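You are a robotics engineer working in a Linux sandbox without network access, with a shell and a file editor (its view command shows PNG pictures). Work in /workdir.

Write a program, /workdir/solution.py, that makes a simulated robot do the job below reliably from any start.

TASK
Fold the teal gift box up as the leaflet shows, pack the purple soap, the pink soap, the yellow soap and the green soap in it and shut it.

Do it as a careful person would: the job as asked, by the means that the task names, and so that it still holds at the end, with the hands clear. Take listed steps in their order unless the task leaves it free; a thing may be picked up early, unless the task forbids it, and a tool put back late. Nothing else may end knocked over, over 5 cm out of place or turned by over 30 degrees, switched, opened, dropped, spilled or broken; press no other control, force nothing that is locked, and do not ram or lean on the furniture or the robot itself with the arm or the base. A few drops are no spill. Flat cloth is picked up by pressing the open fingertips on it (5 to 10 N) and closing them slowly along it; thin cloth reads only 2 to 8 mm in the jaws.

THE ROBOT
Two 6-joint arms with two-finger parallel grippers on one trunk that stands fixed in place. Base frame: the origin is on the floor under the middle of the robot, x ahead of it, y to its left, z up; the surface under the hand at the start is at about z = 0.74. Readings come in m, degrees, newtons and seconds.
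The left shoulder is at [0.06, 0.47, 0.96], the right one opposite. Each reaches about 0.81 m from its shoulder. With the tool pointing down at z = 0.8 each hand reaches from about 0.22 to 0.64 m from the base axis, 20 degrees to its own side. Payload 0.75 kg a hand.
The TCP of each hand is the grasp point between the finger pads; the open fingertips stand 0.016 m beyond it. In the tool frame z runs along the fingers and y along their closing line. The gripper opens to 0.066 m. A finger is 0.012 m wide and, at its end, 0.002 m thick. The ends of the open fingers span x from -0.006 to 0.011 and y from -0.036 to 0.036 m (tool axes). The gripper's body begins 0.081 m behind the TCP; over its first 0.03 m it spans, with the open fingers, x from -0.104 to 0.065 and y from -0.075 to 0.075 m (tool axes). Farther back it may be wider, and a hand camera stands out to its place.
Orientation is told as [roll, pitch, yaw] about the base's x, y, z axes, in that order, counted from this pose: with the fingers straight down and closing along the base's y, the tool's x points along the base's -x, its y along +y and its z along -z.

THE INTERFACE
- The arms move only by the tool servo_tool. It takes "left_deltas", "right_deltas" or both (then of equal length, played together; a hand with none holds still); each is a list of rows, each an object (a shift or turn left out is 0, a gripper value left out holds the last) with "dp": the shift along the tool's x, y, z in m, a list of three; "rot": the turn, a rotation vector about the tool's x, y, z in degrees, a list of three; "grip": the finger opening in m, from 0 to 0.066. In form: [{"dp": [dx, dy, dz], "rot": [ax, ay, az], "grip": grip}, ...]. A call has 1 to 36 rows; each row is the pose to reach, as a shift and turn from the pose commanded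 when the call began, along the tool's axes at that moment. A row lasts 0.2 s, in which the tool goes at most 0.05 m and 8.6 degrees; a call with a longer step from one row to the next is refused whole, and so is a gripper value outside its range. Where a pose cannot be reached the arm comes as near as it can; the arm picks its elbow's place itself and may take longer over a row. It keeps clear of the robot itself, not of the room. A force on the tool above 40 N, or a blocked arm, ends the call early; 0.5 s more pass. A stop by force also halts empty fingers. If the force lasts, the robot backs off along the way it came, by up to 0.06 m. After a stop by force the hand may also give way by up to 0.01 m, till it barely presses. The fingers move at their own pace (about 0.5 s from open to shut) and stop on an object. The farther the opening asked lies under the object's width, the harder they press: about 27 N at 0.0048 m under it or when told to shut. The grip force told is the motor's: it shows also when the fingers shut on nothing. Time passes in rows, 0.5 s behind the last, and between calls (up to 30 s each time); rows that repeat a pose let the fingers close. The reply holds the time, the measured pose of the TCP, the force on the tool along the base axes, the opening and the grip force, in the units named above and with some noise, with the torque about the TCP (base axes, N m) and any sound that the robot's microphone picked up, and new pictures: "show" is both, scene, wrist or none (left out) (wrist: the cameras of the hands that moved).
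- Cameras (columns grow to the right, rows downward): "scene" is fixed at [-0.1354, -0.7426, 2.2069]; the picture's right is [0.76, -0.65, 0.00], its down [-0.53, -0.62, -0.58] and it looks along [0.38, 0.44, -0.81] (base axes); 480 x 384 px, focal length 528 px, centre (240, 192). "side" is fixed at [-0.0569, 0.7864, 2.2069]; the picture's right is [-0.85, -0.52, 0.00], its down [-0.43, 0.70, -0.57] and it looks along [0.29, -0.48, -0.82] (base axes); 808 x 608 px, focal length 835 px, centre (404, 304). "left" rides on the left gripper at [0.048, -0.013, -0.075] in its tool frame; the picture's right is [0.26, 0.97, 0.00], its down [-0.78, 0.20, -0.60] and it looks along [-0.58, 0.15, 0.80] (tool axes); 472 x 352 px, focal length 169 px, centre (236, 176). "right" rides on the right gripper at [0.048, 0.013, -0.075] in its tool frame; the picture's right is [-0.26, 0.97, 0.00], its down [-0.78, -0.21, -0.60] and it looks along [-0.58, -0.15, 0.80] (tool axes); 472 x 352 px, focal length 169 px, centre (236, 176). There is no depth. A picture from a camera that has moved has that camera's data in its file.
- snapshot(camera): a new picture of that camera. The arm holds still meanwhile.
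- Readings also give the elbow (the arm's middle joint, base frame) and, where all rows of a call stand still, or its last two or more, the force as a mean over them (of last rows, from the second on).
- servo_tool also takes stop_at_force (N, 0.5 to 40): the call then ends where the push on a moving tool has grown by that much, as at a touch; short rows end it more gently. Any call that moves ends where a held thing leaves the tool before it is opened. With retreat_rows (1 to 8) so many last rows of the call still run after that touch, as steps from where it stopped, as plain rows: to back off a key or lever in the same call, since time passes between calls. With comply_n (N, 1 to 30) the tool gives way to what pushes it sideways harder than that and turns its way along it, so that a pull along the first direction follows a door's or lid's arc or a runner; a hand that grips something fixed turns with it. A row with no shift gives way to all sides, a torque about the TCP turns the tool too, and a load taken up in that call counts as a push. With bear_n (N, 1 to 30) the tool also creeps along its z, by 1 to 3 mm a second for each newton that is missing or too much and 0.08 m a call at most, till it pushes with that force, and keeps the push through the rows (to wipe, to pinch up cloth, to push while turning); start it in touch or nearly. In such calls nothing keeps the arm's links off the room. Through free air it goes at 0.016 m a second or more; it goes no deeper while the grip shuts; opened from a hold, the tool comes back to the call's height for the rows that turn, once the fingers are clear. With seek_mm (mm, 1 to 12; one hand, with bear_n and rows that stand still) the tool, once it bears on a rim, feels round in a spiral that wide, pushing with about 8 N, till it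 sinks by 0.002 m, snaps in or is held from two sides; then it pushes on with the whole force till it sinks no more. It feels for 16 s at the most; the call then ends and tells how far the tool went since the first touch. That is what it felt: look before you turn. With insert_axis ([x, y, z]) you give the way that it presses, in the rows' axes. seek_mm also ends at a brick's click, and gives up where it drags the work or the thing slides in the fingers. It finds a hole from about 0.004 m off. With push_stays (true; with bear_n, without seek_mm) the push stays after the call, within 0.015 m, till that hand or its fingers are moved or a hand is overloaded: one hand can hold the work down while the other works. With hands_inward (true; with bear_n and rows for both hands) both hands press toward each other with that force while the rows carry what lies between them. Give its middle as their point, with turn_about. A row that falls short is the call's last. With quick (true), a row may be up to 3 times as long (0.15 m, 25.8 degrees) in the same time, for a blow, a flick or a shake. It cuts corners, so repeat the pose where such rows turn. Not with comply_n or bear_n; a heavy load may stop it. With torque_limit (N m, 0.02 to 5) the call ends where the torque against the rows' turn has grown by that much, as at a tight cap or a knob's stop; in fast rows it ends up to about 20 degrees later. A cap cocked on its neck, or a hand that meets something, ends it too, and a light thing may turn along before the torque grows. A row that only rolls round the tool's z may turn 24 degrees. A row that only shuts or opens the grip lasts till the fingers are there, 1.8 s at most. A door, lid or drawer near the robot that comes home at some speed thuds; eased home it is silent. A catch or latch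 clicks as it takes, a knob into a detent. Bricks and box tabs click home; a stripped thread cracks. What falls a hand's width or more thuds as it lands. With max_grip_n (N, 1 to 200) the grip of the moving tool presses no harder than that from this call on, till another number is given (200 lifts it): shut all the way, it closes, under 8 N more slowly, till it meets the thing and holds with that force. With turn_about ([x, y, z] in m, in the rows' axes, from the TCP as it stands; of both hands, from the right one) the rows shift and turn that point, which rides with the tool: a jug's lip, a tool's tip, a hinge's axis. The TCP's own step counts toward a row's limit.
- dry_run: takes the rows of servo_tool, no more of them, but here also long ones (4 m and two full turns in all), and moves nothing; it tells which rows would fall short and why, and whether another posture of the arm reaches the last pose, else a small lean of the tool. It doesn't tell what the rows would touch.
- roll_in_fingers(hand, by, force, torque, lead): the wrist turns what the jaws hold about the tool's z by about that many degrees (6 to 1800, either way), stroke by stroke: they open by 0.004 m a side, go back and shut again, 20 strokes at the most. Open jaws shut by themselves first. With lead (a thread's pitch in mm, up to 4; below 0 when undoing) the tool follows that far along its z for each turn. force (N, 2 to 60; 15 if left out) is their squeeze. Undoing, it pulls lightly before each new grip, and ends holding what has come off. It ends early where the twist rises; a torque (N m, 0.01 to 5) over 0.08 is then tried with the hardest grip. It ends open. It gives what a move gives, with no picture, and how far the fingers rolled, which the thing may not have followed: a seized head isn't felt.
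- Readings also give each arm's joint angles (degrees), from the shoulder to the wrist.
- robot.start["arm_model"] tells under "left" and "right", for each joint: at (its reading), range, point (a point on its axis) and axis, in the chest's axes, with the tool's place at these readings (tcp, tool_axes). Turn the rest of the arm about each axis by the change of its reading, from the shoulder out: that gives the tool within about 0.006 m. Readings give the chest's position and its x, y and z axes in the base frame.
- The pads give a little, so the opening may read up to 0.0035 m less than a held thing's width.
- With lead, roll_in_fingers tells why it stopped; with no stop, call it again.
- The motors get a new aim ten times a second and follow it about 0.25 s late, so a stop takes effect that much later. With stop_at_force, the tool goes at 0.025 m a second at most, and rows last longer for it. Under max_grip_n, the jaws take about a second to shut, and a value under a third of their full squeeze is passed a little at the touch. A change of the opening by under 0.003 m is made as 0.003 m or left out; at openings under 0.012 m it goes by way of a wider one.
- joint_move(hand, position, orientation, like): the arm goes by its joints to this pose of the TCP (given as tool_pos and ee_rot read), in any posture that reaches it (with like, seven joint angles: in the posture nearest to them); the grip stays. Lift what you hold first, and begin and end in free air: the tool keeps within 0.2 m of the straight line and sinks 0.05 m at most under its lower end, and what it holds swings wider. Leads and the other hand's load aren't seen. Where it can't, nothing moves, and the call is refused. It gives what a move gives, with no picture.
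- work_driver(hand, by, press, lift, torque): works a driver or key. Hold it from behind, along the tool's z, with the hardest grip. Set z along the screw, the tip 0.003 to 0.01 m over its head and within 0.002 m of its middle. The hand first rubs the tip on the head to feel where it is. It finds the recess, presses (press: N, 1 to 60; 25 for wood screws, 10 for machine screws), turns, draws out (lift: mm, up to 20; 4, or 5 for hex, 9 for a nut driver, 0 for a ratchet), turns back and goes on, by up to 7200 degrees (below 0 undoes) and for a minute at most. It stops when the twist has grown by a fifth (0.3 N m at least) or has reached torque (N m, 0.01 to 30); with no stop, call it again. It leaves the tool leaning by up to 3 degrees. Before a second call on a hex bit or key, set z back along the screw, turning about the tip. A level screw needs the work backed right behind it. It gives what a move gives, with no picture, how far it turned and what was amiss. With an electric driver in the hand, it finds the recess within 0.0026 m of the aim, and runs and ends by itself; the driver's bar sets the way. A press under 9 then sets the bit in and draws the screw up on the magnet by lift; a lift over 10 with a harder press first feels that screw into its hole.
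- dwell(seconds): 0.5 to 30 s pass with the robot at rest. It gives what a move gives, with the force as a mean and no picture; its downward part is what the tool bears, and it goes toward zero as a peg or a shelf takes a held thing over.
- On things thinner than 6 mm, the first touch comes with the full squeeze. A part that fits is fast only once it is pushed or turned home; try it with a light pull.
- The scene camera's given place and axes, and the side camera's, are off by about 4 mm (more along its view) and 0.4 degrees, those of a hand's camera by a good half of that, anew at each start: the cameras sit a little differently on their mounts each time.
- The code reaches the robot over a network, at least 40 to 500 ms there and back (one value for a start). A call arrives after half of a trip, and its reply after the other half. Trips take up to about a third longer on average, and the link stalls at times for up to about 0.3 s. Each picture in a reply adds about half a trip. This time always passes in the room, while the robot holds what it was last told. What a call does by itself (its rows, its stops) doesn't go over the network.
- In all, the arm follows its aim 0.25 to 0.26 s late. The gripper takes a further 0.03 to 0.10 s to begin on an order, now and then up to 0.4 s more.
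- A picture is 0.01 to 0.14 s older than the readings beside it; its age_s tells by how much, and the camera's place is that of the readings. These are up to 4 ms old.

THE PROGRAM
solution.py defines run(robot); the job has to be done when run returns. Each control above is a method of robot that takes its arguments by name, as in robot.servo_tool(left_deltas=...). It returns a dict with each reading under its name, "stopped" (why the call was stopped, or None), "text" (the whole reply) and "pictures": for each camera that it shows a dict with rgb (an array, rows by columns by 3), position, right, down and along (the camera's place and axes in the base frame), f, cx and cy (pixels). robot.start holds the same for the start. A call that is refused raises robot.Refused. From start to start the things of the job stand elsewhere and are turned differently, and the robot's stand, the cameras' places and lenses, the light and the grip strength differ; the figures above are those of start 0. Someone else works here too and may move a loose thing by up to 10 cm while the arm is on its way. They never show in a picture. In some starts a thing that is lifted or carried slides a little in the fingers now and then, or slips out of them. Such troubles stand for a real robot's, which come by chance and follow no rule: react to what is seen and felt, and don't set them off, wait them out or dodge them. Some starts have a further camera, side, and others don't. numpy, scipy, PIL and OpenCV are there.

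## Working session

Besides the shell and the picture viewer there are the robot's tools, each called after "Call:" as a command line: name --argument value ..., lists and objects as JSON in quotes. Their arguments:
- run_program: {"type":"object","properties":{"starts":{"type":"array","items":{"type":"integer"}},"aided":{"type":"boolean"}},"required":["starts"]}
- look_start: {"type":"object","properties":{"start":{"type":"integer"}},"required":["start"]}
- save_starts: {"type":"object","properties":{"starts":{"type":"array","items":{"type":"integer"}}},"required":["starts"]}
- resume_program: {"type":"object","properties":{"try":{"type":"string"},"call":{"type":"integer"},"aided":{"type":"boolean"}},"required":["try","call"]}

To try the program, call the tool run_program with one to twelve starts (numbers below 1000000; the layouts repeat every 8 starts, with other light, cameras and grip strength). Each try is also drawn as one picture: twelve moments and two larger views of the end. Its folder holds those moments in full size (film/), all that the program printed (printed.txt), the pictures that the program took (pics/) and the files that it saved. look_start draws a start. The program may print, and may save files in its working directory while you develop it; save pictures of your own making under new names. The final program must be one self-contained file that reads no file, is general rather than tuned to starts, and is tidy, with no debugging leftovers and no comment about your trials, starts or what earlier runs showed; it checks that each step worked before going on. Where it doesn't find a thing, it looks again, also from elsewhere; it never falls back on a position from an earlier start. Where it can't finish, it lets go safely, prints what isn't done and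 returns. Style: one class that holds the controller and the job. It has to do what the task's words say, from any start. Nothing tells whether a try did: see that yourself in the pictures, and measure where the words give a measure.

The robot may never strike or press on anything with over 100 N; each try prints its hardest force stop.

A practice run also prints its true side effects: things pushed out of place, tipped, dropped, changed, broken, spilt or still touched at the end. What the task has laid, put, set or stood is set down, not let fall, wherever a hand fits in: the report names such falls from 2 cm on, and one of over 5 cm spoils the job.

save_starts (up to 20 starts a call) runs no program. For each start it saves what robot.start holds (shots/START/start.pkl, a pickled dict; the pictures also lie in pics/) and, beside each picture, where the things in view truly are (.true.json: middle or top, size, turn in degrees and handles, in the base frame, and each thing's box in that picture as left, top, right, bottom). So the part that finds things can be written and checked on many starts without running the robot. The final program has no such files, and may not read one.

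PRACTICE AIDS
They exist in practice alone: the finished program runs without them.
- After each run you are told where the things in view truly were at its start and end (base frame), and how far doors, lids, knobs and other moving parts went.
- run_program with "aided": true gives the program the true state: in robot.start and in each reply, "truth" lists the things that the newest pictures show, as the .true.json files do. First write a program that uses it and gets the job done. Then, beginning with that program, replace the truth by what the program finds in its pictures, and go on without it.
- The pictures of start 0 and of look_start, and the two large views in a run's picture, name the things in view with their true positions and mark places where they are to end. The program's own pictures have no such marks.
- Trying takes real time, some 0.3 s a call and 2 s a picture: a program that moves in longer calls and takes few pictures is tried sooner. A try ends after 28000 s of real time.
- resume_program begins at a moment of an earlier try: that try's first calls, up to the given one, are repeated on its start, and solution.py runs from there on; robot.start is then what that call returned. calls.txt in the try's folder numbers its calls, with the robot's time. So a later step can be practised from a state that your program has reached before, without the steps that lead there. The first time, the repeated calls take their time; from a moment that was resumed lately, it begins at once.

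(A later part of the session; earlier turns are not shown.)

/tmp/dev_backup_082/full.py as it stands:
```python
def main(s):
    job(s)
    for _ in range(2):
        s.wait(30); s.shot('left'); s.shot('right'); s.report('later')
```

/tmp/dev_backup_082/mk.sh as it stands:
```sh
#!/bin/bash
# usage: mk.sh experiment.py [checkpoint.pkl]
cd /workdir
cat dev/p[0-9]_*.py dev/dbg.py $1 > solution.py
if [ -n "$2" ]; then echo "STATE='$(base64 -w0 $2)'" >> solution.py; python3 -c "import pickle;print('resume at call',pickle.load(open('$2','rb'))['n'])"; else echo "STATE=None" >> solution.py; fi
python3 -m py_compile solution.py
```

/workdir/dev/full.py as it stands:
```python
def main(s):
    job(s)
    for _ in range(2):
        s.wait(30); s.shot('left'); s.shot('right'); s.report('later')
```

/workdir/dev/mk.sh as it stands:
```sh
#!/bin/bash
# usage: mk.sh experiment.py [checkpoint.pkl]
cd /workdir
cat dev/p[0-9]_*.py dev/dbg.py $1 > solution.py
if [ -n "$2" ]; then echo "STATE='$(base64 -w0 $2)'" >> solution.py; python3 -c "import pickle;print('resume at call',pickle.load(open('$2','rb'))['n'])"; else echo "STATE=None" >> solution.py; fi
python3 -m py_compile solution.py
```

Call:
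run_program --starts '[33,34,35,36,37,38]'

```text
start 33: the program ran to its end; ended at 1095 s after 466 calls; force stops 0; side effects: none; picture: runs/089_start33/film.png
truly, at the start (base frame, m): teal gift box middle [0.38, 0.002, 0.741], turned -94.0 degrees; purple soap middle [0.305, 0.281, 0.749], turned -85.0 degrees; teal gift box inside top [0.382, 0.002, 0.743], turned -94.0 degrees; pink soap middle [0.574, 0.206, 0.749], turned -94.0 degrees; yellow soap middle [0.306, -0.218, 0.749], turned -99.0 degrees; green soap middle [0.549, -0.213, 0.749], turned -49.0 degrees; teal gift box right side middle [0.371, -0.13, 0.741], turned to 0.0 degrees (shut 90.0, open 0.0); teal gift box right back ear middle [0.45, -0.136, 0.741], turned to 0.0 degrees (shut 90.0, open 0.0); teal gift box right front ear middle [0.29, -0.124, 0.741], turned to 0.0 degrees (shut 90.0, open 0.0); teal gift box right lid wing middle [0.528, -0.131, 0.741], turned to 0.0 degrees (shut 90.0, open 0.0); teal gift box back wall middle [0.46, -0.004, 0.741], turned to -0.0 degrees (shut 90.0, open 0.0); teal gift box front wall middle [0.301, 0.007, 0.741], turned to -0.0 degrees (shut 90.0, open 0.0); teal gift box wall top middle [0.277, 0.009, 0.741], turned to -0.0 degrees (shut 90.0, open 0.0); teal gift box lid middle [0.534, -0.009, 0.741], turned to -0.0 degrees (shut 90.0, open 0.0); teal gift box inner wall middle [0.254, 0.011, 0.741], turned to -0.0 degrees (shut 90.0, open 0.0); teal gift box left front ear middle [0.309, 0.139, 0.741], turned to 0.0 degrees (shut 90.0, open 0.0)
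truly, at the end (base frame, m): teal gift box middle [0.372, 0.046, 0.741], turned -179.0 degrees; purple soap middle [0.448, 0.041, 0.752], turned -179.0 degrees; teal gift box inside top [0.372, 0.044, 0.743], turned -179.0 degrees; pink soap middle [0.397, 0.042, 0.752], turned -179.0 degrees; teal gift box wall top middle [0.371, 0.102, 0.783], turned to 82.7 degrees (shut 90.0, open 0.0); teal gift box front wall middle [0.37, 0.105, 0.762], turned to 89.3 degrees (shut 90.0, open 0.0); teal gift box lid flap middle [0.371, 0.094, 0.766], turned to 86.3 degrees (shut 90.0, open 0.0); teal gift box inner wall middle [0.371, 0.098, 0.763], turned to 96.2 degrees (shut 90.0, open 0.0); teal gift box left front ear middle [0.457, 0.104, 0.762], turned to 89.5 degrees (shut 90.0, open 0.0); teal gift box lid middle [0.372, 0.039, 0.782], turned to 93.0 degrees (shut 90.0, open 0.0); teal gift box right front ear middle [0.285, 0.1, 0.762], turned to 89.5 degrees (shut 90.0, open 0.0); teal gift box left lid wing middle [0.478, 0.044, 0.768], turned to 94.3 degrees (shut 90.0, open 0.0); teal gift box left side middle [0.484, 0.049, 0.762], turned to 89.6 degrees (shut 90.0, open 0.0); teal gift box back wall middle [0.373, -0.014, 0.762], turned to 86.9 degrees (shut 90.0, open 0.0); teal gift box right lid wing middle [0.267, 0.039, 0.768], turned to 97.0 degrees (shut 90.0, open 0.0); teal gift box right side middle [0.26, 0.043, 0.762], turned to 89.6 degrees (shut 90.0, open 0.0)
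truly, parts that move: teal gift box right side turns from 90 (shut) to 0 (open) degrees: 0 at the start, 0 to 129.9 on the way, 89.6 at the end; teal gift box right back ear turns from 90 (shut) to 0 (open) degrees: 0 at the start, 0 to 143.7 on the way, 91.5 at the end; teal gift box right front ear turns from 90 (shut) to 0 (open) degrees: 0 at the start, 0 to 140.5 on the way, 89.5 at the end; teal gift box right lid wing turns from 90 (shut) to 0 (open) degrees: 0 at the start, 0 to 162.4 on the way, 97 at the end; teal gift box back wall turns from 90 (shut) to 0 (open) degrees: -0 at the start, -1.5 to 90.7 on the way, 86.9 at the end; teal gift box front wall turns from 90 (shut) to 0 (open) degrees: -0 at the start, -5.7 to 92.5 on the way, 89.3 at the end; teal gift box wall top turns from 90 (shut) to 0 (open) degrees: -0 at the start, -2.3 to 94.1 on the way, 82.7 at the end; teal gift box lid turns from 90 (shut) to 0 (open) degrees: -0 at the start, -0.7 to 93.6 on the way, 93 at the end
The box is folded, packed and shut.

start 34: the program ran to its end; ended at 1200 s after 531 calls; force stops 1, the hardest at 40 N; side effects: none; picture: runs/089_start34/film.png
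truly, at the start (base frame, m): teal gift box middle [0.395, 0.04, 0.741], turned -89.0 degrees; purple soap middle [0.426, 0.257, 0.749], turned -124.0 degrees; teal gift box inside top [0.397, 0.04, 0.743], turned -89.0 degrees; pink soap middle [0.587, 0.273, 0.749], turned -65.0 degrees; yellow soap middle [0.304, -0.189, 0.749], turned -130.0 degrees; green soap middle [0.476, -0.22, 0.749], turned -68.0 degrees; teal gift box left side middle [0.392, 0.172, 0.741], turned to 0.0 degrees (shut 90.0, open 0.0); teal gift box left front ear middle [0.311, 0.17, 0.741], turned to 0.0 degrees (shut 90.0, open 0.0); teal gift box left back ear middle [0.471, 0.173, 0.741], turned to 0.0 degrees (shut 90.0, open 0.0); teal gift box right front ear middle [0.317, -0.094, 0.741], turned to 0.0 degrees (shut 90.0, open 0.0); teal gift box right side middle [0.399, -0.093, 0.741], turned to 0.0 degrees (shut 90.0, open 0.0); teal gift box front wall middle [0.316, 0.038, 0.741], turned to -0.0 degrees (shut 90.0, open 0.0); teal gift box wall top middle [0.292, 0.037, 0.741], turned to -0.0 degrees (shut 90.0, open 0.0); teal gift box left lid wing middle [0.549, 0.165, 0.741], turned to 0.0 degrees (shut 90.0, open 0.0); teal gift box inner wall middle [0.268, 0.037, 0.741], turned to -0.0 degrees (shut 90.0, open 0.0); teal gift box back wall middle [0.475, 0.041, 0.741], turned to -0.0 degrees (shut 90.0, open 0.0)
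truly, at the end (base frame, m): teal gift box middle [0.373, 0.052, 0.741], turned -179.0 degrees; yellow soap middle [0.298, 0.044, 0.752], turned -178.0 degrees; green soap middle [0.346, 0.043, 0.752], turned -179.0 degrees; teal gift box wall top middle [0.372, 0.108, 0.783], turned to 81.3 degrees (shut 90.0, open 0.0); teal gift box front wall middle [0.372, 0.111, 0.762], turned to 89.3 degrees (shut 90.0, open 0.0); teal gift box lid flap middle [0.372, 0.099, 0.767], turned to 86.5 degrees (shut 90.0, open 0.0); teal gift box inner wall middle [0.372, 0.104, 0.763], turned to 97.6 degrees (shut 90.0, open 0.0); teal gift box lid middle [0.373, 0.045, 0.783], turned to 92.8 degrees (shut 90.0, open 0.0); teal gift box right front ear middle [0.286, 0.106, 0.762], turned to 89.5 degrees (shut 90.0, open 0.0); teal gift box left side middle [0.484, 0.053, 0.762], turned to 89.7 degrees (shut 90.0, open 0.0); teal gift box back wall middle [0.374, -0.009, 0.762], turned to 86.9 degrees (shut 90.0, open 0.0); teal gift box right lid wing middle [0.267, 0.045, 0.768], turned to 95.3 degrees (shut 90.0, open 0.0); teal gift box right side middle [0.261, 0.05, 0.762], turned to 89.7 degrees (shut 90.0, open 0.0); teal gift box right back ear middle [0.285, -0.006, 0.762], turned to 89.3 degrees (shut 90.0, open 0.0); box leaflet middle [0.787, 0.058, 0.873], turned -90.0 degrees
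truly, parts that move: teal gift box left side turns from 90 (shut) to 0 (open) degrees: 0 at the start, 0 to 128.2 on the way, 89.7 at the end; teal gift box left front ear turns from 90 (shut) to 0 (open) degrees: 0 at the start, 0 to 143.7 on the way, 89.5 at the end; teal gift box left back ear turns from 90 (shut) to 0 (open) degrees: 0 at the start, 0 to 144.4 on the way, 94.7 at the end; teal gift box right front ear turns from 90 (shut) to 0 (open) degrees: 0 at the start, 0 to 142.5 on the way, 89.5 at the end; teal gift box right side turns from 90 (shut) to 0 (open) degrees: 0 at the start, 0 to 130.4 on the way, 89.7 at the end; teal gift box front wall turns from 90 (shut) to 0 (open) degrees: -0 at the start, -5.5 to 92.5 on the way, 89.3 at the end; teal gift box wall top turns from 90 (shut) to 0 (open) degrees: -0 at the start, -3.4 to 94 on the way, 81.3 at the end; teal gift box left lid wing turns from 90 (shut) to 0 (open) degrees: 0 at the start, 0 to 158.4 on the way, 94.3 at the end
pack soap: the left hand holds 0.0 mm
pack soap: the right hand holds 0.8 mm
shut lid: the arm was stopped in row 2 (right hand): the force on the tool passed its limit at 40 N (the readings are from after the stop); the commanded pose is now the measured one
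The box is folded, packed and shut.

start 35: the program ran to its end; ended at 1083 s after 442 calls; force stops 0; side effects: none; picture: runs/089_start35/film.png
truly, at the start (base frame, m): teal gift box middle [0.385, -0.019, 0.741], turned -95.0 degrees; purple soap middle [0.331, 0.287, 0.749], turned -66.0 degrees; teal gift box inside top [0.387, -0.019, 0.743], turned -95.0 degrees; pink soap middle [0.508, 0.283, 0.749], turned -134.0 degrees; yellow soap middle [0.298, -0.246, 0.749], turned -104.0 degrees; green soap middle [0.415, -0.236, 0.749], turned -58.0 degrees; teal gift box right front ear middle [0.292, -0.143, 0.741], turned to 0.0 degrees (shut 90.0, open 0.0); teal gift box right side middle [0.373, -0.15, 0.741], turned to 0.0 degrees (shut 90.0, open 0.0); teal gift box front wall middle [0.305, -0.011, 0.741], turned to -0.0 degrees (shut 90.0, open 0.0); teal gift box wall top middle [0.282, -0.009, 0.741], turned to -0.0 degrees (shut 90.0, open 0.0); teal gift box right back ear middle [0.451, -0.157, 0.741], turned to 0.0 degrees (shut 90.0, open 0.0); teal gift box inner wall middle [0.258, -0.007, 0.741], turned to -0.0 degrees (shut 90.0, open 0.0); teal gift box back wall middle [0.464, -0.026, 0.741], turned to -0.0 degrees (shut 90.0, open 0.0); teal gift box left side middle [0.397, 0.113, 0.741], turned to 0.0 degrees (shut 90.0, open 0.0); teal gift box left front ear middle [0.316, 0.12, 0.741], turned to 0.0 degrees (shut 90.0, open 0.0); teal gift box right lid wing middle [0.529, -0.155, 0.741], turned to 0.0 degrees (shut 90.0, open 0.0)
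truly, at the end (base frame, m): teal gift box middle [0.367, 0.046, 0.741], turned -178.0 degrees; purple soap middle [0.442, 0.046, 0.752], turned -178.0 degrees; teal gift box inside top [0.367, 0.044, 0.743], turned -178.0 degrees; pink soap middle [0.394, 0.042, 0.752], turned -179.0 degrees; teal gift box wall top middle [0.366, 0.102, 0.783], turned to 83.1 degrees (shut 90.0, open 0.0); teal gift box front wall middle [0.366, 0.105, 0.762], turned to 89.3 degrees (shut 90.0, open 0.0); teal gift box inner wall middle [0.366, 0.098, 0.763], turned to 95.9 degrees (shut 90.0, open 0.0); teal gift box lid flap middle [0.366, 0.093, 0.765], turned to 85.7 degrees (shut 90.0, open 0.0); teal gift box left front ear middle [0.452, 0.104, 0.762], turned to 89.5 degrees (shut 90.0, open 0.0); teal gift box lid middle [0.368, 0.038, 0.782], turned to 93.8 degrees (shut 90.0, open 0.0); teal gift box left side middle [0.479, 0.049, 0.762], turned to 89.6 degrees (shut 90.0, open 0.0); teal gift box back wall middle [0.369, -0.015, 0.762], turned to 87.0 degrees (shut 90.0, open 0.0); teal gift box right side middle [0.256, 0.042, 0.762], turned to 89.7 degrees (shut 90.0, open 0.0); box leaflet middle [0.789, -0.103, 0.873], turned -99.0 degrees
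truly, parts that move: teal gift box right front ear turns from 90 (shut) to 0 (open) degrees: 0 at the start, 0 to 144.1 on the way, 89.5 at the end; teal gift box right side turns from 90 (shut) to 0 (open) degrees: 0 at the start, 0 to 128.9 on the way, 89.7 at the end; teal gift box front wall turns from 90 (shut) to 0 (open) degrees: -0 at the start, -4.7 to 92.5 on the way, 89.3 at the end; teal gift box wall top turns from 90 (shut) to 0 (open) degrees: -0 at the start, -2 to 94.1 on the way, 83.1 at the end; teal gift box right back ear turns from 90 (shut) to 0 (open) degrees: 0 at the start, 0 to 144 on the way, 90.3 at the end; teal gift box inner wall turns from 90 (shut) to 0 (open) degrees: -0 at the start, -4.9 to 122.5 on the way, 95.9 at the end; teal gift box back wall turns from 90 (shut) to 0 (open) degrees: -0 at the start, -1 to 90.8 on the way, 87 at the end; teal gift box left side turns from 90 (shut) to 0 (open) degrees: 0 at the start, -0.1 to 128.8 on the way, 89.6 at the end
The box is folded, packed and shut.

start 36: the program ran to its end; ended at 976 s after 440 calls; force stops 0; side effects: none; picture: runs/089_start36/film.png
truly, at the start (base frame, m): teal gift box middle [0.387, 0.028, 0.741], turned -59.0 degrees; purple soap middle [0.434, 0.323, 0.749], turned -83.0 degrees; teal gift box inside top [0.388, 0.029, 0.743], turned -59.0 degrees; pink soap middle [0.551, 0.316, 0.749], turned -103.0 degrees; yellow soap middle [0.508, -0.168, 0.749], turned -112.0 degrees; green soap middle [0.603, -0.264, 0.749], turned -54.0 degrees; teal gift box left lid wing middle [0.457, 0.214, 0.741], turned to 0.0 degrees (shut 90.0, open 0.0); teal gift box left back ear middle [0.385, 0.182, 0.741], turned to 0.0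 degrees (shut 90.0, open 0.0); teal gift box right front ear middle [0.386, -0.127, 0.741], turned to 0.0 degrees (shut 90.0, open 0.0); teal gift box front wall middle [0.319, -0.014, 0.741], turned to -0.0 degrees (shut 90.0, open 0.0); teal gift box wall top middle [0.298, -0.026, 0.741], turned to -0.0 degrees (shut 90.0, open 0.0); teal gift box inner wall middle [0.278, -0.038, 0.741], turned to -0.0 degrees (shut 90.0, open 0.0); teal gift box left side middle [0.318, 0.141, 0.741], turned to 0.0 degrees (shut 90.0, open 0.0); teal gift box right side middle [0.456, -0.085, 0.741], turned to 0.0 degrees (shut 90.0, open 0.0); teal gift box lid middle [0.518, 0.108, 0.741], turned to -0.0 degrees (shut 90.0, open 0.0); teal gift box back wall middle [0.455, 0.07, 0.741], turned to -0.0 degrees (shut 90.0, open 0.0)
truly, at the end (base frame, m): teal gift box middle [0.371, 0.055, 0.741], turned -177.0 degrees; purple soap middle [0.447, 0.052, 0.752], turned -178.0 degrees; teal gift box inside top [0.371, 0.054, 0.743], turned -177.0 degrees; pink soap middle [0.398, 0.05, 0.752], turned -178.0 degrees; yellow soap middle [0.299, 0.049, 0.752], turned -177.0 degrees; green soap middle [0.348, 0.053, 0.752], turned -179.0 degrees; teal gift box wall top middle [0.369, 0.111, 0.783], turned to 81.9 degrees (shut 90.0, open 0.0); teal gift box front wall middle [0.369, 0.115, 0.762], turned to 89.3 degrees (shut 90.0, open 0.0); teal gift box inner wall middle [0.369, 0.107, 0.763], turned to 97.0 degrees (shut 90.0, open 0.0); teal gift box lid flap middle [0.369, 0.103, 0.764], turned to 85.4 degrees (shut 90.0, open 0.0); teal gift box left front ear middle [0.455, 0.115, 0.762], turned to 89.5 degrees (shut 90.0, open 0.0); teal gift box lid middle [0.372,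 0.048, 0.781], turned to 94.1 degrees (shut 90.0, open 0.0); teal gift box right front ear middle [0.283, 0.107, 0.762], turned to 89.5 degrees (shut 90.0, open 0.0); teal gift box left lid wing middle [0.477, 0.055, 0.767], turned to 96.2 degrees (shut 90.0, open 0.0); teal gift box left side middle [0.483, 0.061, 0.762], turned to 89.7 degrees (shut 90.0, open 0.0); teal gift box back wall middle [0.374, -0.005, 0.762], turned to 87.0 degrees (shut 90.0, open 0.0)
truly, parts that move: teal gift box left lid wing turns from 90 (shut) to 0 (open) degrees: 0 at the start, 0 to 161.6 on the way, 96.2 at the end; teal gift box left back ear turns from 90 (shut) to 0 (open) degrees: 0 at the start, 0 to 144.1 on the way, 93.1 at the end; teal gift box right front ear turns from 90 (shut) to 0 (open) degrees: 0 at the start, 0 to 144.7 on the way, 89.5 at the end; teal gift box front wall turns from 90 (shut) to 0 (open) degrees: -0 at the start, -3.1 to 92.5 on the way, 89.3 at the end; teal gift box wall top turns from 90 (shut) to 0 (open) degrees: -0 at the start, -1.5 to 94 on the way, 81.9 at the end; teal gift box inner wall turns from 90 (shut) to 0 (open) degrees: -0 at the start, -4.1 to 123.3 on the way, 97 at the end; teal gift box left side turns from 90 (shut) to 0 (open) degrees: 0 at the start, -0.1 to 130.8 on the way, 89.7 at the end; teal gift box right side turns from 90 (shut) to 0 (open) degrees: 0 at the start, -0.1 to 132.1 on the way, 88.9 at the end
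The box is folded, packed and shut.

start 37: the program ran to its end; ended at 1054 s after 459 calls; force stops 0; side effects: none; picture: runs/089_start37/film.png
truly, at the start (base frame, m): teal gift box middle [0.403, 0.03, 0.741], turned -87.0 degrees; purple soap middle [0.4, 0.305, 0.749], turned -98.0 degrees; teal gift box inside top [0.404, 0.03, 0.743], turned -87.0 degrees; pink soap middle [0.583, 0.272, 0.749], turned -66.0 degrees; yellow soap middle [0.308, -0.215, 0.749], turned -73.0 degrees; green soap middle [0.587, -0.198, 0.749], turned -85.0 degrees; teal gift box right front ear middle [0.329, -0.107, 0.741], turned to 0.0 degrees (shut 90.0, open 0.0); teal gift box left side middle [0.395, 0.162, 0.741], turned to 0.0 degrees (shut 90.0, open 0.0); teal gift box right side middle [0.41, -0.102, 0.741], turned to 0.0 degrees (shut 90.0, open 0.0); teal gift box left back ear middle [0.474, 0.166, 0.741], turned to 0.0 degrees (shut 90.0, open 0.0); teal gift box left front ear middle [0.314, 0.157, 0.741], turned to 0.0 degrees (shut 90.0, open 0.0); teal gift box front wall middle [0.323, 0.025, 0.741], turned to -0.0 degrees (shut 90.0, open 0.0); teal gift box wall top middle [0.299, 0.024, 0.741], turned to -0.0 degrees (shut 90.0, open 0.0); teal gift box right back ear middle [0.489, -0.097, 0.741], turned to 0.0 degrees (shut 90.0, open 0.0); teal gift box inner wall middle [0.276, 0.023, 0.741], turned to -0.0 degrees (shut 90.0, open 0.0); teal gift box left lid wing middle [0.552, 0.16, 0.741], turned to 0.0 degrees (shut 90.0, open 0.0)
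truly, at the end (base frame, m): teal gift box middle [0.371, 0.058, 0.741], turned -178.0 degrees; purple soap middle [0.446, 0.057, 0.752], turned -177.0 degrees; teal gift box inside top [0.372, 0.056, 0.743], turned -178.0 degrees; pink soap middle [0.398, 0.047, 0.752], turned -178.0 degrees; yellow soap middle [0.297, 0.053, 0.752], turned -178.0 degrees; green soap middle [0.346, 0.054, 0.752], turned -178.0 degrees; teal gift box wall top middle [0.369, 0.114, 0.783], turned to 82.7 degrees (shut 90.0, open 0.0); teal gift box front wall middle [0.369, 0.117, 0.762], turned to 89.3 degrees (shut 90.0, open 0.0); teal gift box inner wall middle [0.369, 0.11, 0.763], turned to 96.2 degrees (shut 90.0, open 0.0); teal gift box lid flap middle [0.37, 0.106, 0.763], turned to 85.1 degrees (shut 90.0, open 0.0); teal gift box left front ear middle [0.455, 0.117, 0.762], turned to 89.5 degrees (shut 90.0, open 0.0); teal gift box lid middle [0.372, 0.051, 0.781], turned to 94.4 degrees (shut 90.0, open 0.0); teal gift box right front ear middle [0.283, 0.111, 0.762], turned to 89.5 degrees (shut 90.0, open 0.0); teal gift box left lid wing middle [0.477, 0.057, 0.766], turned to 96.5 degrees (shut 90.0, open 0.0); teal gift box left side middle [0.483, 0.062, 0.762], turned to 89.7 degrees (shut 90.0, open 0.0); teal gift box back wall middle [0.374, -0.002, 0.762], turned to 87.0 degrees (shut 90.0, open 0.0)
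truly, parts that move: teal gift box right front ear turns from 90 (shut) to 0 (open) degrees: 0 at the start, 0 to 144.3 on the way, 89.5 at the end; teal gift box left side turns from 90 (shut) to 0 (open) degrees: 0 at the start, -0.1 to 131.4 on the way, 89.7 at the end; teal gift box right side turns from 90 (shut) to 0 (open) degrees: 0 at the start, -0.1 to 128.5 on the way, 88.6 at the end; teal gift box left back ear turns from 90 (shut) to 0 (open) degrees: 0 at the start, -0.2 to 144.2 on the way, 91.9 at the end; teal gift box left front ear turns from 90 (shut) to 0 (open) degrees: 0 at the start, 0 to 140.7 on the way, 89.5 at the end; teal gift box front wall turns from 90 (shut) to 0 (open) degrees: -0 at the start, -3.7 to 92.4 on the way, 89.3 at the end; teal gift box wall top turns from 90 (shut) to 0 (open) degrees: -0 at the start, -2.8 to 94 on the way, 82.7 at the end; teal gift box right back ear turns from 90 (shut) to 0 (open) degrees: 0 at the start, -0.3 to 144.4 on the way, 92.6 at the end
pack soap: the right hand holds 0.0 mm
The box is folded, packed and shut.

start 38: the program ran to its end; ended at 937 s after 433 calls; force stops 0; side effects: none; picture: runs/089_start38/film.png
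truly, at the start (base frame, m): teal gift box middle [0.401, 0.014, 0.741], turned -93.0 degrees; purple soap middle [0.382, 0.235, 0.749], turned -72.0 degrees; teal gift box inside top [0.403, 0.014, 0.743], turned -93.0 degrees; pink soap middle [0.556, 0.277, 0.749], turned -66.0 degrees; yellow soap middle [0.467, -0.233, 0.749], turned -88.0 degrees; green soap middle [0.616, -0.274, 0.749], turned -95.0 degrees; teal gift box left side middle [0.409, 0.146, 0.741], turned to 0.0 degrees (shut 90.0, open 0.0); teal gift box left front ear middle [0.327, 0.15, 0.741], turned to 0.0 degrees (shut 90.0, open 0.0); teal gift box right front ear middle [0.313, -0.113, 0.741], turned to 0.0 degrees (shut 90.0, open 0.0); teal gift box left back ear middle [0.487, 0.141, 0.741], turned to 0.0 degrees (shut 90.0, open 0.0); teal gift box right side middle [0.394, -0.118, 0.741], turned to 0.0 degrees (shut 90.0, open 0.0); teal gift box front wall middle [0.322, 0.018, 0.741], turned to -0.0 degrees (shut 90.0, open 0.0); teal gift box right back ear middle [0.473, -0.122, 0.741], turned to 0.0 degrees (shut 90.0, open 0.0); teal gift box wall top middle [0.298, 0.02, 0.741], turned to -0.0 degrees (shut 90.0, open 0.0); teal gift box inner wall middle [0.274, 0.021, 0.741], turned to -0.0 degrees (shut 90.0, open 0.0); teal gift box left lid wing middle [0.564, 0.127, 0.741], turned to 0.0 degrees (shut 90.0, open 0.0)
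truly, at the end (base frame, m): teal gift box middle [0.369, 0.054, 0.741], turned -176.0 degrees; purple soap middle [0.444, 0.055, 0.752], turned -177.0 degrees; teal gift box inside top [0.369, 0.052, 0.743], turned -176.0 degrees; pink soap middle [0.395, 0.05, 0.752], turned -176.0 degrees; yellow soap middle [0.295, 0.045, 0.752], turned -176.0 degrees; green soap middle [0.345, 0.048, 0.752], turned -175.0 degrees; teal gift box wall top middle [0.366, 0.11, 0.783], turned to 82.9 degrees (shut 90.0, open 0.0); teal gift box front wall middle [0.366, 0.113, 0.762], turned to 89.3 degrees (shut 90.0, open 0.0); teal gift box inner wall middle [0.366, 0.106, 0.763], turned to 96.0 degrees (shut 90.0, open 0.0); teal gift box lid flap middle [0.366, 0.102, 0.765], turned to 85.8 degrees (shut 90.0, open 0.0); teal gift box lid middle [0.37, 0.047, 0.782], turned to 93.6 degrees (shut 90.0, open 0.0); teal gift box right front ear middle [0.28, 0.105, 0.762], turned to 89.5 degrees (shut 90.0, open 0.0); teal gift box left lid wing middle [0.474, 0.056, 0.767], turned to 98.1 degrees (shut 90.0, open 0.0); teal gift box left side middle [0.481, 0.061, 0.762], turned to 89.5 degrees (shut 90.0, open 0.0); teal gift box back wall middle [0.373, -0.006, 0.762], turned to 87.0 degrees (shut 90.0, open 0.0); teal gift box right lid wing middle [0.264, 0.043, 0.767], turned to 94.1 degrees (shut 90.0, open 0.0)
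truly, parts that move: teal gift box left side turns from 90 (shut) to 0 (open) degrees: 0 at the start, 0 to 130.2 on the way, 89.5 at the end; teal gift box left front ear turns from 90 (shut) to 0 (open) degrees: 0 at the start, 0 to 143.9 on the way, 89.5 at the end; teal gift box right front ear turns from 90 (shut) to 0 (open) degrees: 0 at the start, -0.5 to 141.3 on the way, 89.5 at the end; teal gift box left back ear turns from 90 (shut) to 0 (open) degrees: 0 at the start, -0.3 to 144.1 on the way, 91 at the end; teal gift box right side turns from 90 (shut) to 0 (open) degrees: 0 at the start, 0 to 129.4 on the way, 88.7 at the end; teal gift box front wall turns from 90 (shut) to 0 (open) degrees: -0 at the start, -3.6 to 92.4 on the way, 89.3 at the end; teal gift box right back ear turns from 90 (shut) to 0 (open) degrees: 0 at the start, -0.5 to 143.6 on the way, 90.9 at the end; teal gift box wall top turns from 90 (shut) to 0 (open) degrees: -0 at the start, -2.9 to 94 on the way, 82.9 at the end
The box is folded, packed and shut.
```

```bash
cd /workdir; ls runs/089_start34 runs/089_start34/film; ls runs/089_start34/pics | tail -50 | tr '\n' ' '
```

```text
runs/089_start34:
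calls.txt
film
film.png
pics
printed.txt
solution.py

runs/089_start34/film:
00_0s.png
01_48s.png
02_85s.png
03_130s.png
04_190s.png
05_272s.png
06_386s.png
07_538s.png
08_741s.png
09_877s.png
10_1028s.png
11_1200s.png
488_right.json 488_right.png 492_left.json 492_left.png 493_right.json 493_right.png 500_left.json 500_left.png 501_right.json 501_right.png 503_left.json 503_left.png 504_right.json 504_right.png 511_left.json 511_left.png 512_right.json 512_right.png 514_left.json 514_left.png 515_right.json 515_right.png 523_left.json 523_left.png 524_right.json 524_right.png 541_left.json 541_left.png 542_right.json 542_right.png 544_left.json 544_left.png 545_right.json 545_right.png 551_left.json 551_left.png 552_right.json 552_right.png 554_left.json 554_left.png 555_right.json 555_right.png 564_left.json 564_left.png 565_right.json 565_right.png 585_left.json 585_left.png 586_right.json 586_right.png 
```

View /workdir/runs/089_start34/film.png

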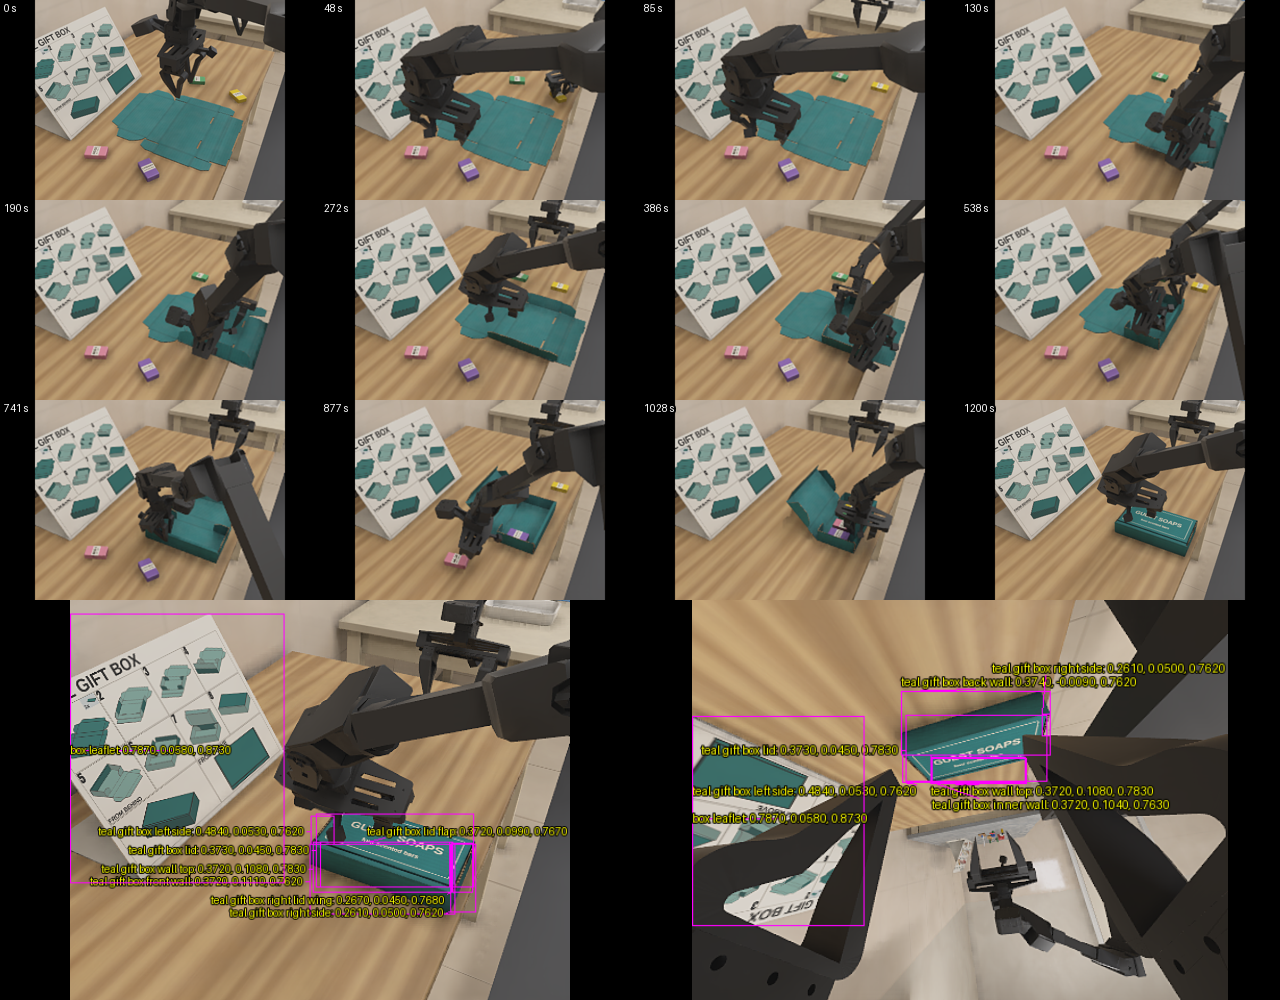

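```bash
cd /workdir; cat > dev/packed.py <<'E'
import sys,glob,cv2,numpy as np,os
H={"purple": (240, 305), "pink": (315, 375), "yellow": (48, 70), "green": (100, 152)}
def cnt(f):
    im=cv2.imread(f); h,s,v=cv2.split(cv2.cvtColor(im.astype(np.float32)/255,cv2.COLOR_BGR2HSV))
    return [int((((h-l)%360<u-l)&(s>.25)&(v>.2)).sum()) for l,u in H.values()]
tiles=[]
for d in sorted(sum((glob.glob('runs/'+a+'*') for a in sys.argv[1:]),[])):
    fs=sorted(glob.glob(d+'/pics/*_left.png')+glob.glob(d+'/pics/*_right.png'),key=lambda f:int(os.path.basename(f).split('_')[0]))[-40:]
    sc=[min(cnt(f)) for f in fs]; m=max(sc); f=[f for f,s in zip(fs,sc) if s>.6*m][-1]
    im=cv2.resize(cv2.imread(f),(354,264)); cv2.putText(im,d[5:]+' '+os.path.basename(f),(3,14),0,.42,(255,255,255),1); tiles.append(im)
while len(tiles)%4: tiles.append(tiles[0]*0)
cv2.imwrite('/tmp/v.png',np.vstack([np.hstack(tiles[i:i+4]) for i in range(0,len(tiles),4)]))
E
python3 dev/packed.py 085_start2[567] 089
```

```text
(no output)
```

View /tmp/v.png

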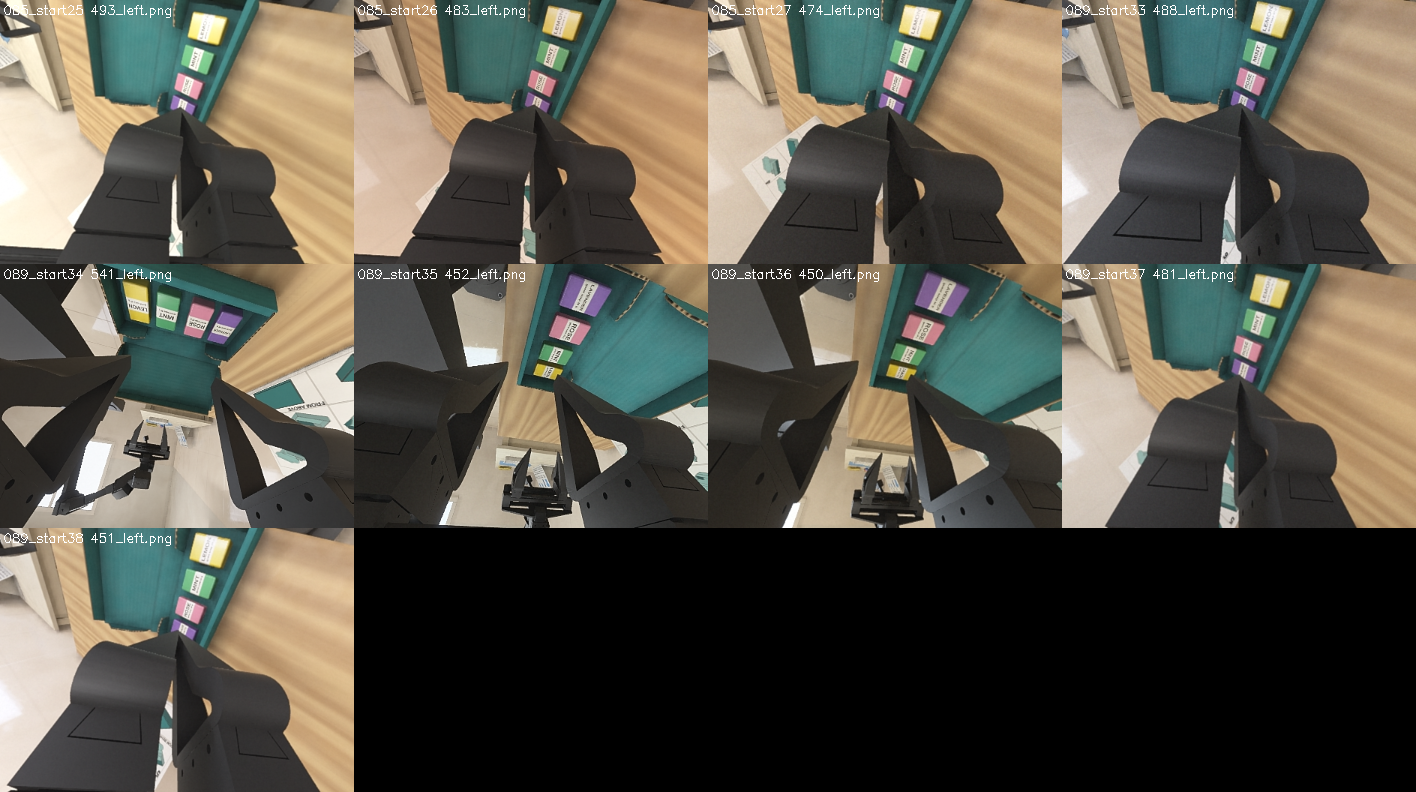

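```bash
cd /workdir; dev/mk.sh dev/full.py
```

```text
(no output)
```

Call:
run_program --starts '[34,37]' --aided true

```text
start 34: the program ran to its end; ended at 1165 s after 489 calls; force stops 0; side effects: none; picture: runs/090_start34/film.png
truly, at the start (base frame, m): teal gift box middle [0.395, 0.04, 0.741], turned -89.0 degrees; purple soap middle [0.426, 0.257, 0.749], turned -124.0 degrees; teal gift box inside top [0.397, 0.04, 0.743], turned -89.0 degrees; pink soap middle [0.587, 0.273, 0.749], turned -65.0 degrees; yellow soap middle [0.304, -0.189, 0.749], turned -130.0 degrees; green soap middle [0.476, -0.22, 0.749], turned -68.0 degrees; teal gift box left side middle [0.392, 0.172, 0.741], turned to 0.0 degrees (shut 90.0, open 0.0); teal gift box left front ear middle [0.311, 0.17, 0.741], turned to 0.0 degrees (shut 90.0, open 0.0); teal gift box left back ear middle [0.471, 0.173, 0.741], turned to 0.0 degrees (shut 90.0, open 0.0); teal gift box right front ear middle [0.317, -0.094, 0.741], turned to 0.0 degrees (shut 90.0, open 0.0); teal gift box right side middle [0.399, -0.093, 0.741], turned to 0.0 degrees (shut 90.0, open 0.0); teal gift box front wall middle [0.316, 0.038, 0.741], turned to -0.0 degrees (shut 90.0, open 0.0); teal gift box wall top middle [0.292, 0.037, 0.741], turned to -0.0 degrees (shut 90.0, open 0.0); teal gift box left lid wing middle [0.549, 0.165, 0.741], turned to 0.0 degrees (shut 90.0, open 0.0); teal gift box inner wall middle [0.268, 0.037, 0.741], turned to -0.0 degrees (shut 90.0, open 0.0); teal gift box back wall middle [0.475, 0.041, 0.741], turned to -0.0 degrees (shut 90.0, open 0.0)
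truly, at the end (base frame, m): teal gift box middle [0.375, 0.061, 0.741], turned -177.0 degrees; teal gift box inside top [0.375, 0.059, 0.743], turned -177.0 degrees; yellow soap middle [0.3, 0.054, 0.752], turned -176.0 degrees; green soap middle [0.349, 0.055, 0.752], turned -177.0 degrees; teal gift box wall top middle [0.372, 0.117, 0.783], turned to 82.0 degrees (shut 90.0, open 0.0); teal gift box front wall middle [0.372, 0.12, 0.762], turned to 89.3 degrees (shut 90.0, open 0.0); teal gift box lid flap middle [0.372, 0.109, 0.766], turned to 86.2 degrees (shut 90.0, open 0.0); teal gift box inner wall middle [0.372, 0.113, 0.763], turned to 97.0 degrees (shut 90.0, open 0.0); teal gift box lid middle [0.375, 0.054, 0.782], turned to 93.1 degrees (shut 90.0, open 0.0); teal gift box right front ear middle [0.286, 0.113, 0.762], turned to 89.5 degrees (shut 90.0, open 0.0); teal gift box left side middle [0.486, 0.066, 0.762], turned to 89.5 degrees (shut 90.0, open 0.0); teal gift box right lid wing middle [0.269, 0.051, 0.768], turned to 94.7 degrees (shut 90.0, open 0.0); teal gift box right side middle [0.263, 0.056, 0.762], turned to 89.5 degrees (shut 90.0, open 0.0); teal gift box back wall middle [0.377, 0.001, 0.762], turned to 86.9 degrees (shut 90.0, open 0.0); teal gift box right back ear middle [0.289, 0.001, 0.762], turned to 89.3 degrees (shut 90.0, open 0.0); box leaflet middle [0.787, 0.058, 0.873], turned -90.0 degrees
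truly, parts that move: teal gift box left side turns from 90 (shut) to 0 (open) degrees: 0 at the start, 0 to 127.2 on the way, 89.5 at the end; teal gift box left front ear turns from 90 (shut) to 0 (open) degrees: 0 at the start, 0 to 142.6 on the way, 89.5 at the end; teal gift box left back ear turns from 90 (shut) to 0 (open) degrees: 0 at the start, -0.4 to 144.3 on the way, 90.4 at the end; teal gift box right front ear turns from 90 (shut) to 0 (open) degrees: 0 at the start, -0.1 to 140.5 on the way, 89.5 at the end; teal gift box right side turns from 90 (shut) to 0 (open) degrees: 0 at the start, 0 to 132.4 on the way, 89.5 at the end; teal gift box front wall turns from 90 (shut) to 0 (open) degrees: -0 at the start, -3.7 to 92.5 on the way, 89.3 at the end; teal gift box wall top turns from 90 (shut) to 0 (open) degrees: -0 at the start, -2.3 to 93.9 on the way, 82 at the end; teal gift box left lid wing turns from 90 (shut) to 0 (open) degrees: 0 at the start, 0 to 160.5 on the way, 95.8 at the end
SUMMARY done 9 calls 489 back=91 front=89 inner=97 lbe=90 lfe=90 ls=90 lw=96 lid=93 rbe=90 rfe=90 rs=89 rw=95 top=82 tuck=86

start 37: the program ran to its end; ended at 994 s after 464 calls; force stops 0; side effects: gift mint on the floor; gift mint was dropped, not set down; green soap was let fall 71 cm into its place; picture: runs/090_start37/film.png
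truly, at the start (base frame, m): teal gift box middle [0.403, 0.03, 0.741], turned -87.0 degrees; purple soap middle [0.4, 0.305, 0.749], turned -98.0 degrees; teal gift box inside top [0.404, 0.03, 0.743], turned -87.0 degrees; pink soap middle [0.583, 0.272, 0.749], turned -66.0 degrees; yellow soap middle [0.308, -0.215, 0.749], turned -73.0 degrees; green soap middle [0.587, -0.198, 0.749], turned -85.0 degrees; teal gift box right front ear middle [0.329, -0.107, 0.741], turned to 0.0 degrees (shut 90.0, open 0.0); teal gift box left side middle [0.395, 0.162, 0.741], turned to 0.0 degrees (shut 90.0, open 0.0); teal gift box right side middle [0.41, -0.102, 0.741], turned to 0.0 degrees (shut 90.0, open 0.0); teal gift box left back ear middle [0.474, 0.166, 0.741], turned to 0.0 degrees (shut 90.0, open 0.0); teal gift box left front ear middle [0.314, 0.157, 0.741], turned to 0.0 degrees (shut 90.0, open 0.0); teal gift box front wall middle [0.323, 0.025, 0.741], turned to -0.0 degrees (shut 90.0, open 0.0); teal gift box wall top middle [0.299, 0.024, 0.741], turned to -0.0 degrees (shut 90.0, open 0.0); teal gift box right back ear middle [0.489, -0.097, 0.741], turned to 0.0 degrees (shut 90.0, open 0.0); teal gift box inner wall middle [0.276, 0.023, 0.741], turned to -0.0 degrees (shut 90.0, open 0.0); teal gift box left lid wing middle [0.552, 0.16, 0.741], turned to 0.0 degrees (shut 90.0, open 0.0)
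truly, at the end (base frame, m): teal gift box middle [0.293, 0.055, 0.741], turned -123.0 degrees; purple soap middle [0.335, 0.114, 0.752], turned -123.0 degrees; teal gift box inside top [0.294, 0.054, 0.743], turned -123.0 degrees; pink soap middle [0.312, 0.072, 0.752], turned -122.0 degrees; yellow soap middle [0.253, -0.009, 0.752], turned -123.0 degrees; teal gift box left side middle [0.353, 0.149, 0.762], turned to 89.4 degrees (shut 90.0, open 0.0); teal gift box right lid wing middle [0.331, -0.095, 0.824], turned to 96.2 degrees (shut 90.0, open 0.0); teal gift box left lid wing middle [0.445, 0.082, 0.824], turned to 96.6 degrees (shut 90.0, open 0.0); teal gift box left back ear middle [0.389, 0.098, 0.762], turned to 85.8 degrees (shut 90.0, open 0.0); teal gift box lid flap middle [0.422, -0.028, 0.867], turned to 60.5 degrees (shut 90.0, open 0.0); teal gift box lid middle [0.396, -0.012, 0.812], turned to 0.7 degrees (shut 90.0, open 0.0); teal gift box wall top middle [0.246, 0.085, 0.783], turned to 83.9 degrees (shut 90.0, open 0.0); teal gift box right back ear middle [0.293, -0.051, 0.762], turned to 85.4 degrees (shut 90.0, open 0.0); teal gift box inner wall middle [0.249, 0.083, 0.763], turned to 95.0 degrees (shut 90.0, open 0.0); teal gift box front wall middle [0.243, 0.087, 0.762], turned to 89.3 degrees (shut 90.0, open 0.0); teal gift box back wall middle [0.354, 0.015, 0.757], turned to 47.3 degrees (shut 90.0, open 0.0)
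truly, parts that move: teal gift box right front ear turns from 90 (shut) to 0 (open) degrees: 0 at the start, 0 to 143.8 on the way, 89.5 at the end; teal gift box left side turns from 90 (shut) to 0 (open) degrees: 0 at the start, 0 to 130.3 on the way, 89.4 at the end; teal gift box right side turns from 90 (shut) to 0 (open) degrees: 0 at the start, -0.1 to 129 on the way, 89.1 at the end; teal gift box left back ear turns from 90 (shut) to 0 (open) degrees: 0 at the start, 0 to 143.7 on the way, 85.8 at the end; teal gift box left front ear turns from 90 (shut) to 0 (open) degrees: 0 at the start, 0 to 137.4 on the way, 89.5 at the end; teal gift box front wall turns from 90 (shut) to 0 (open) degrees: -0 at the start, -5.4 to 92.3 on the way, 89.3 at the end; teal gift box wall top turns from 90 (shut) to 0 (open) degrees: -0 at the start, -2.7 to 94 on the way, 83.9 at the end; teal gift box right back ear turns from 90 (shut) to 0 (open) degrees: 0 at the start, -0.1 to 144.1 on the way, 85.4 at the end
pack soap: the arm was led out of reach
pack soap: the arm was led out of reach
Trouble the green soap is not seen
SUMMARY done 7 calls 464 back=47 front=89 inner=95 lbe=86 lfe=90 ls=89 lw=97 lid=1 rbe=85 rfe=90 rs=89 rw=96 top=84 tuck=60
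```

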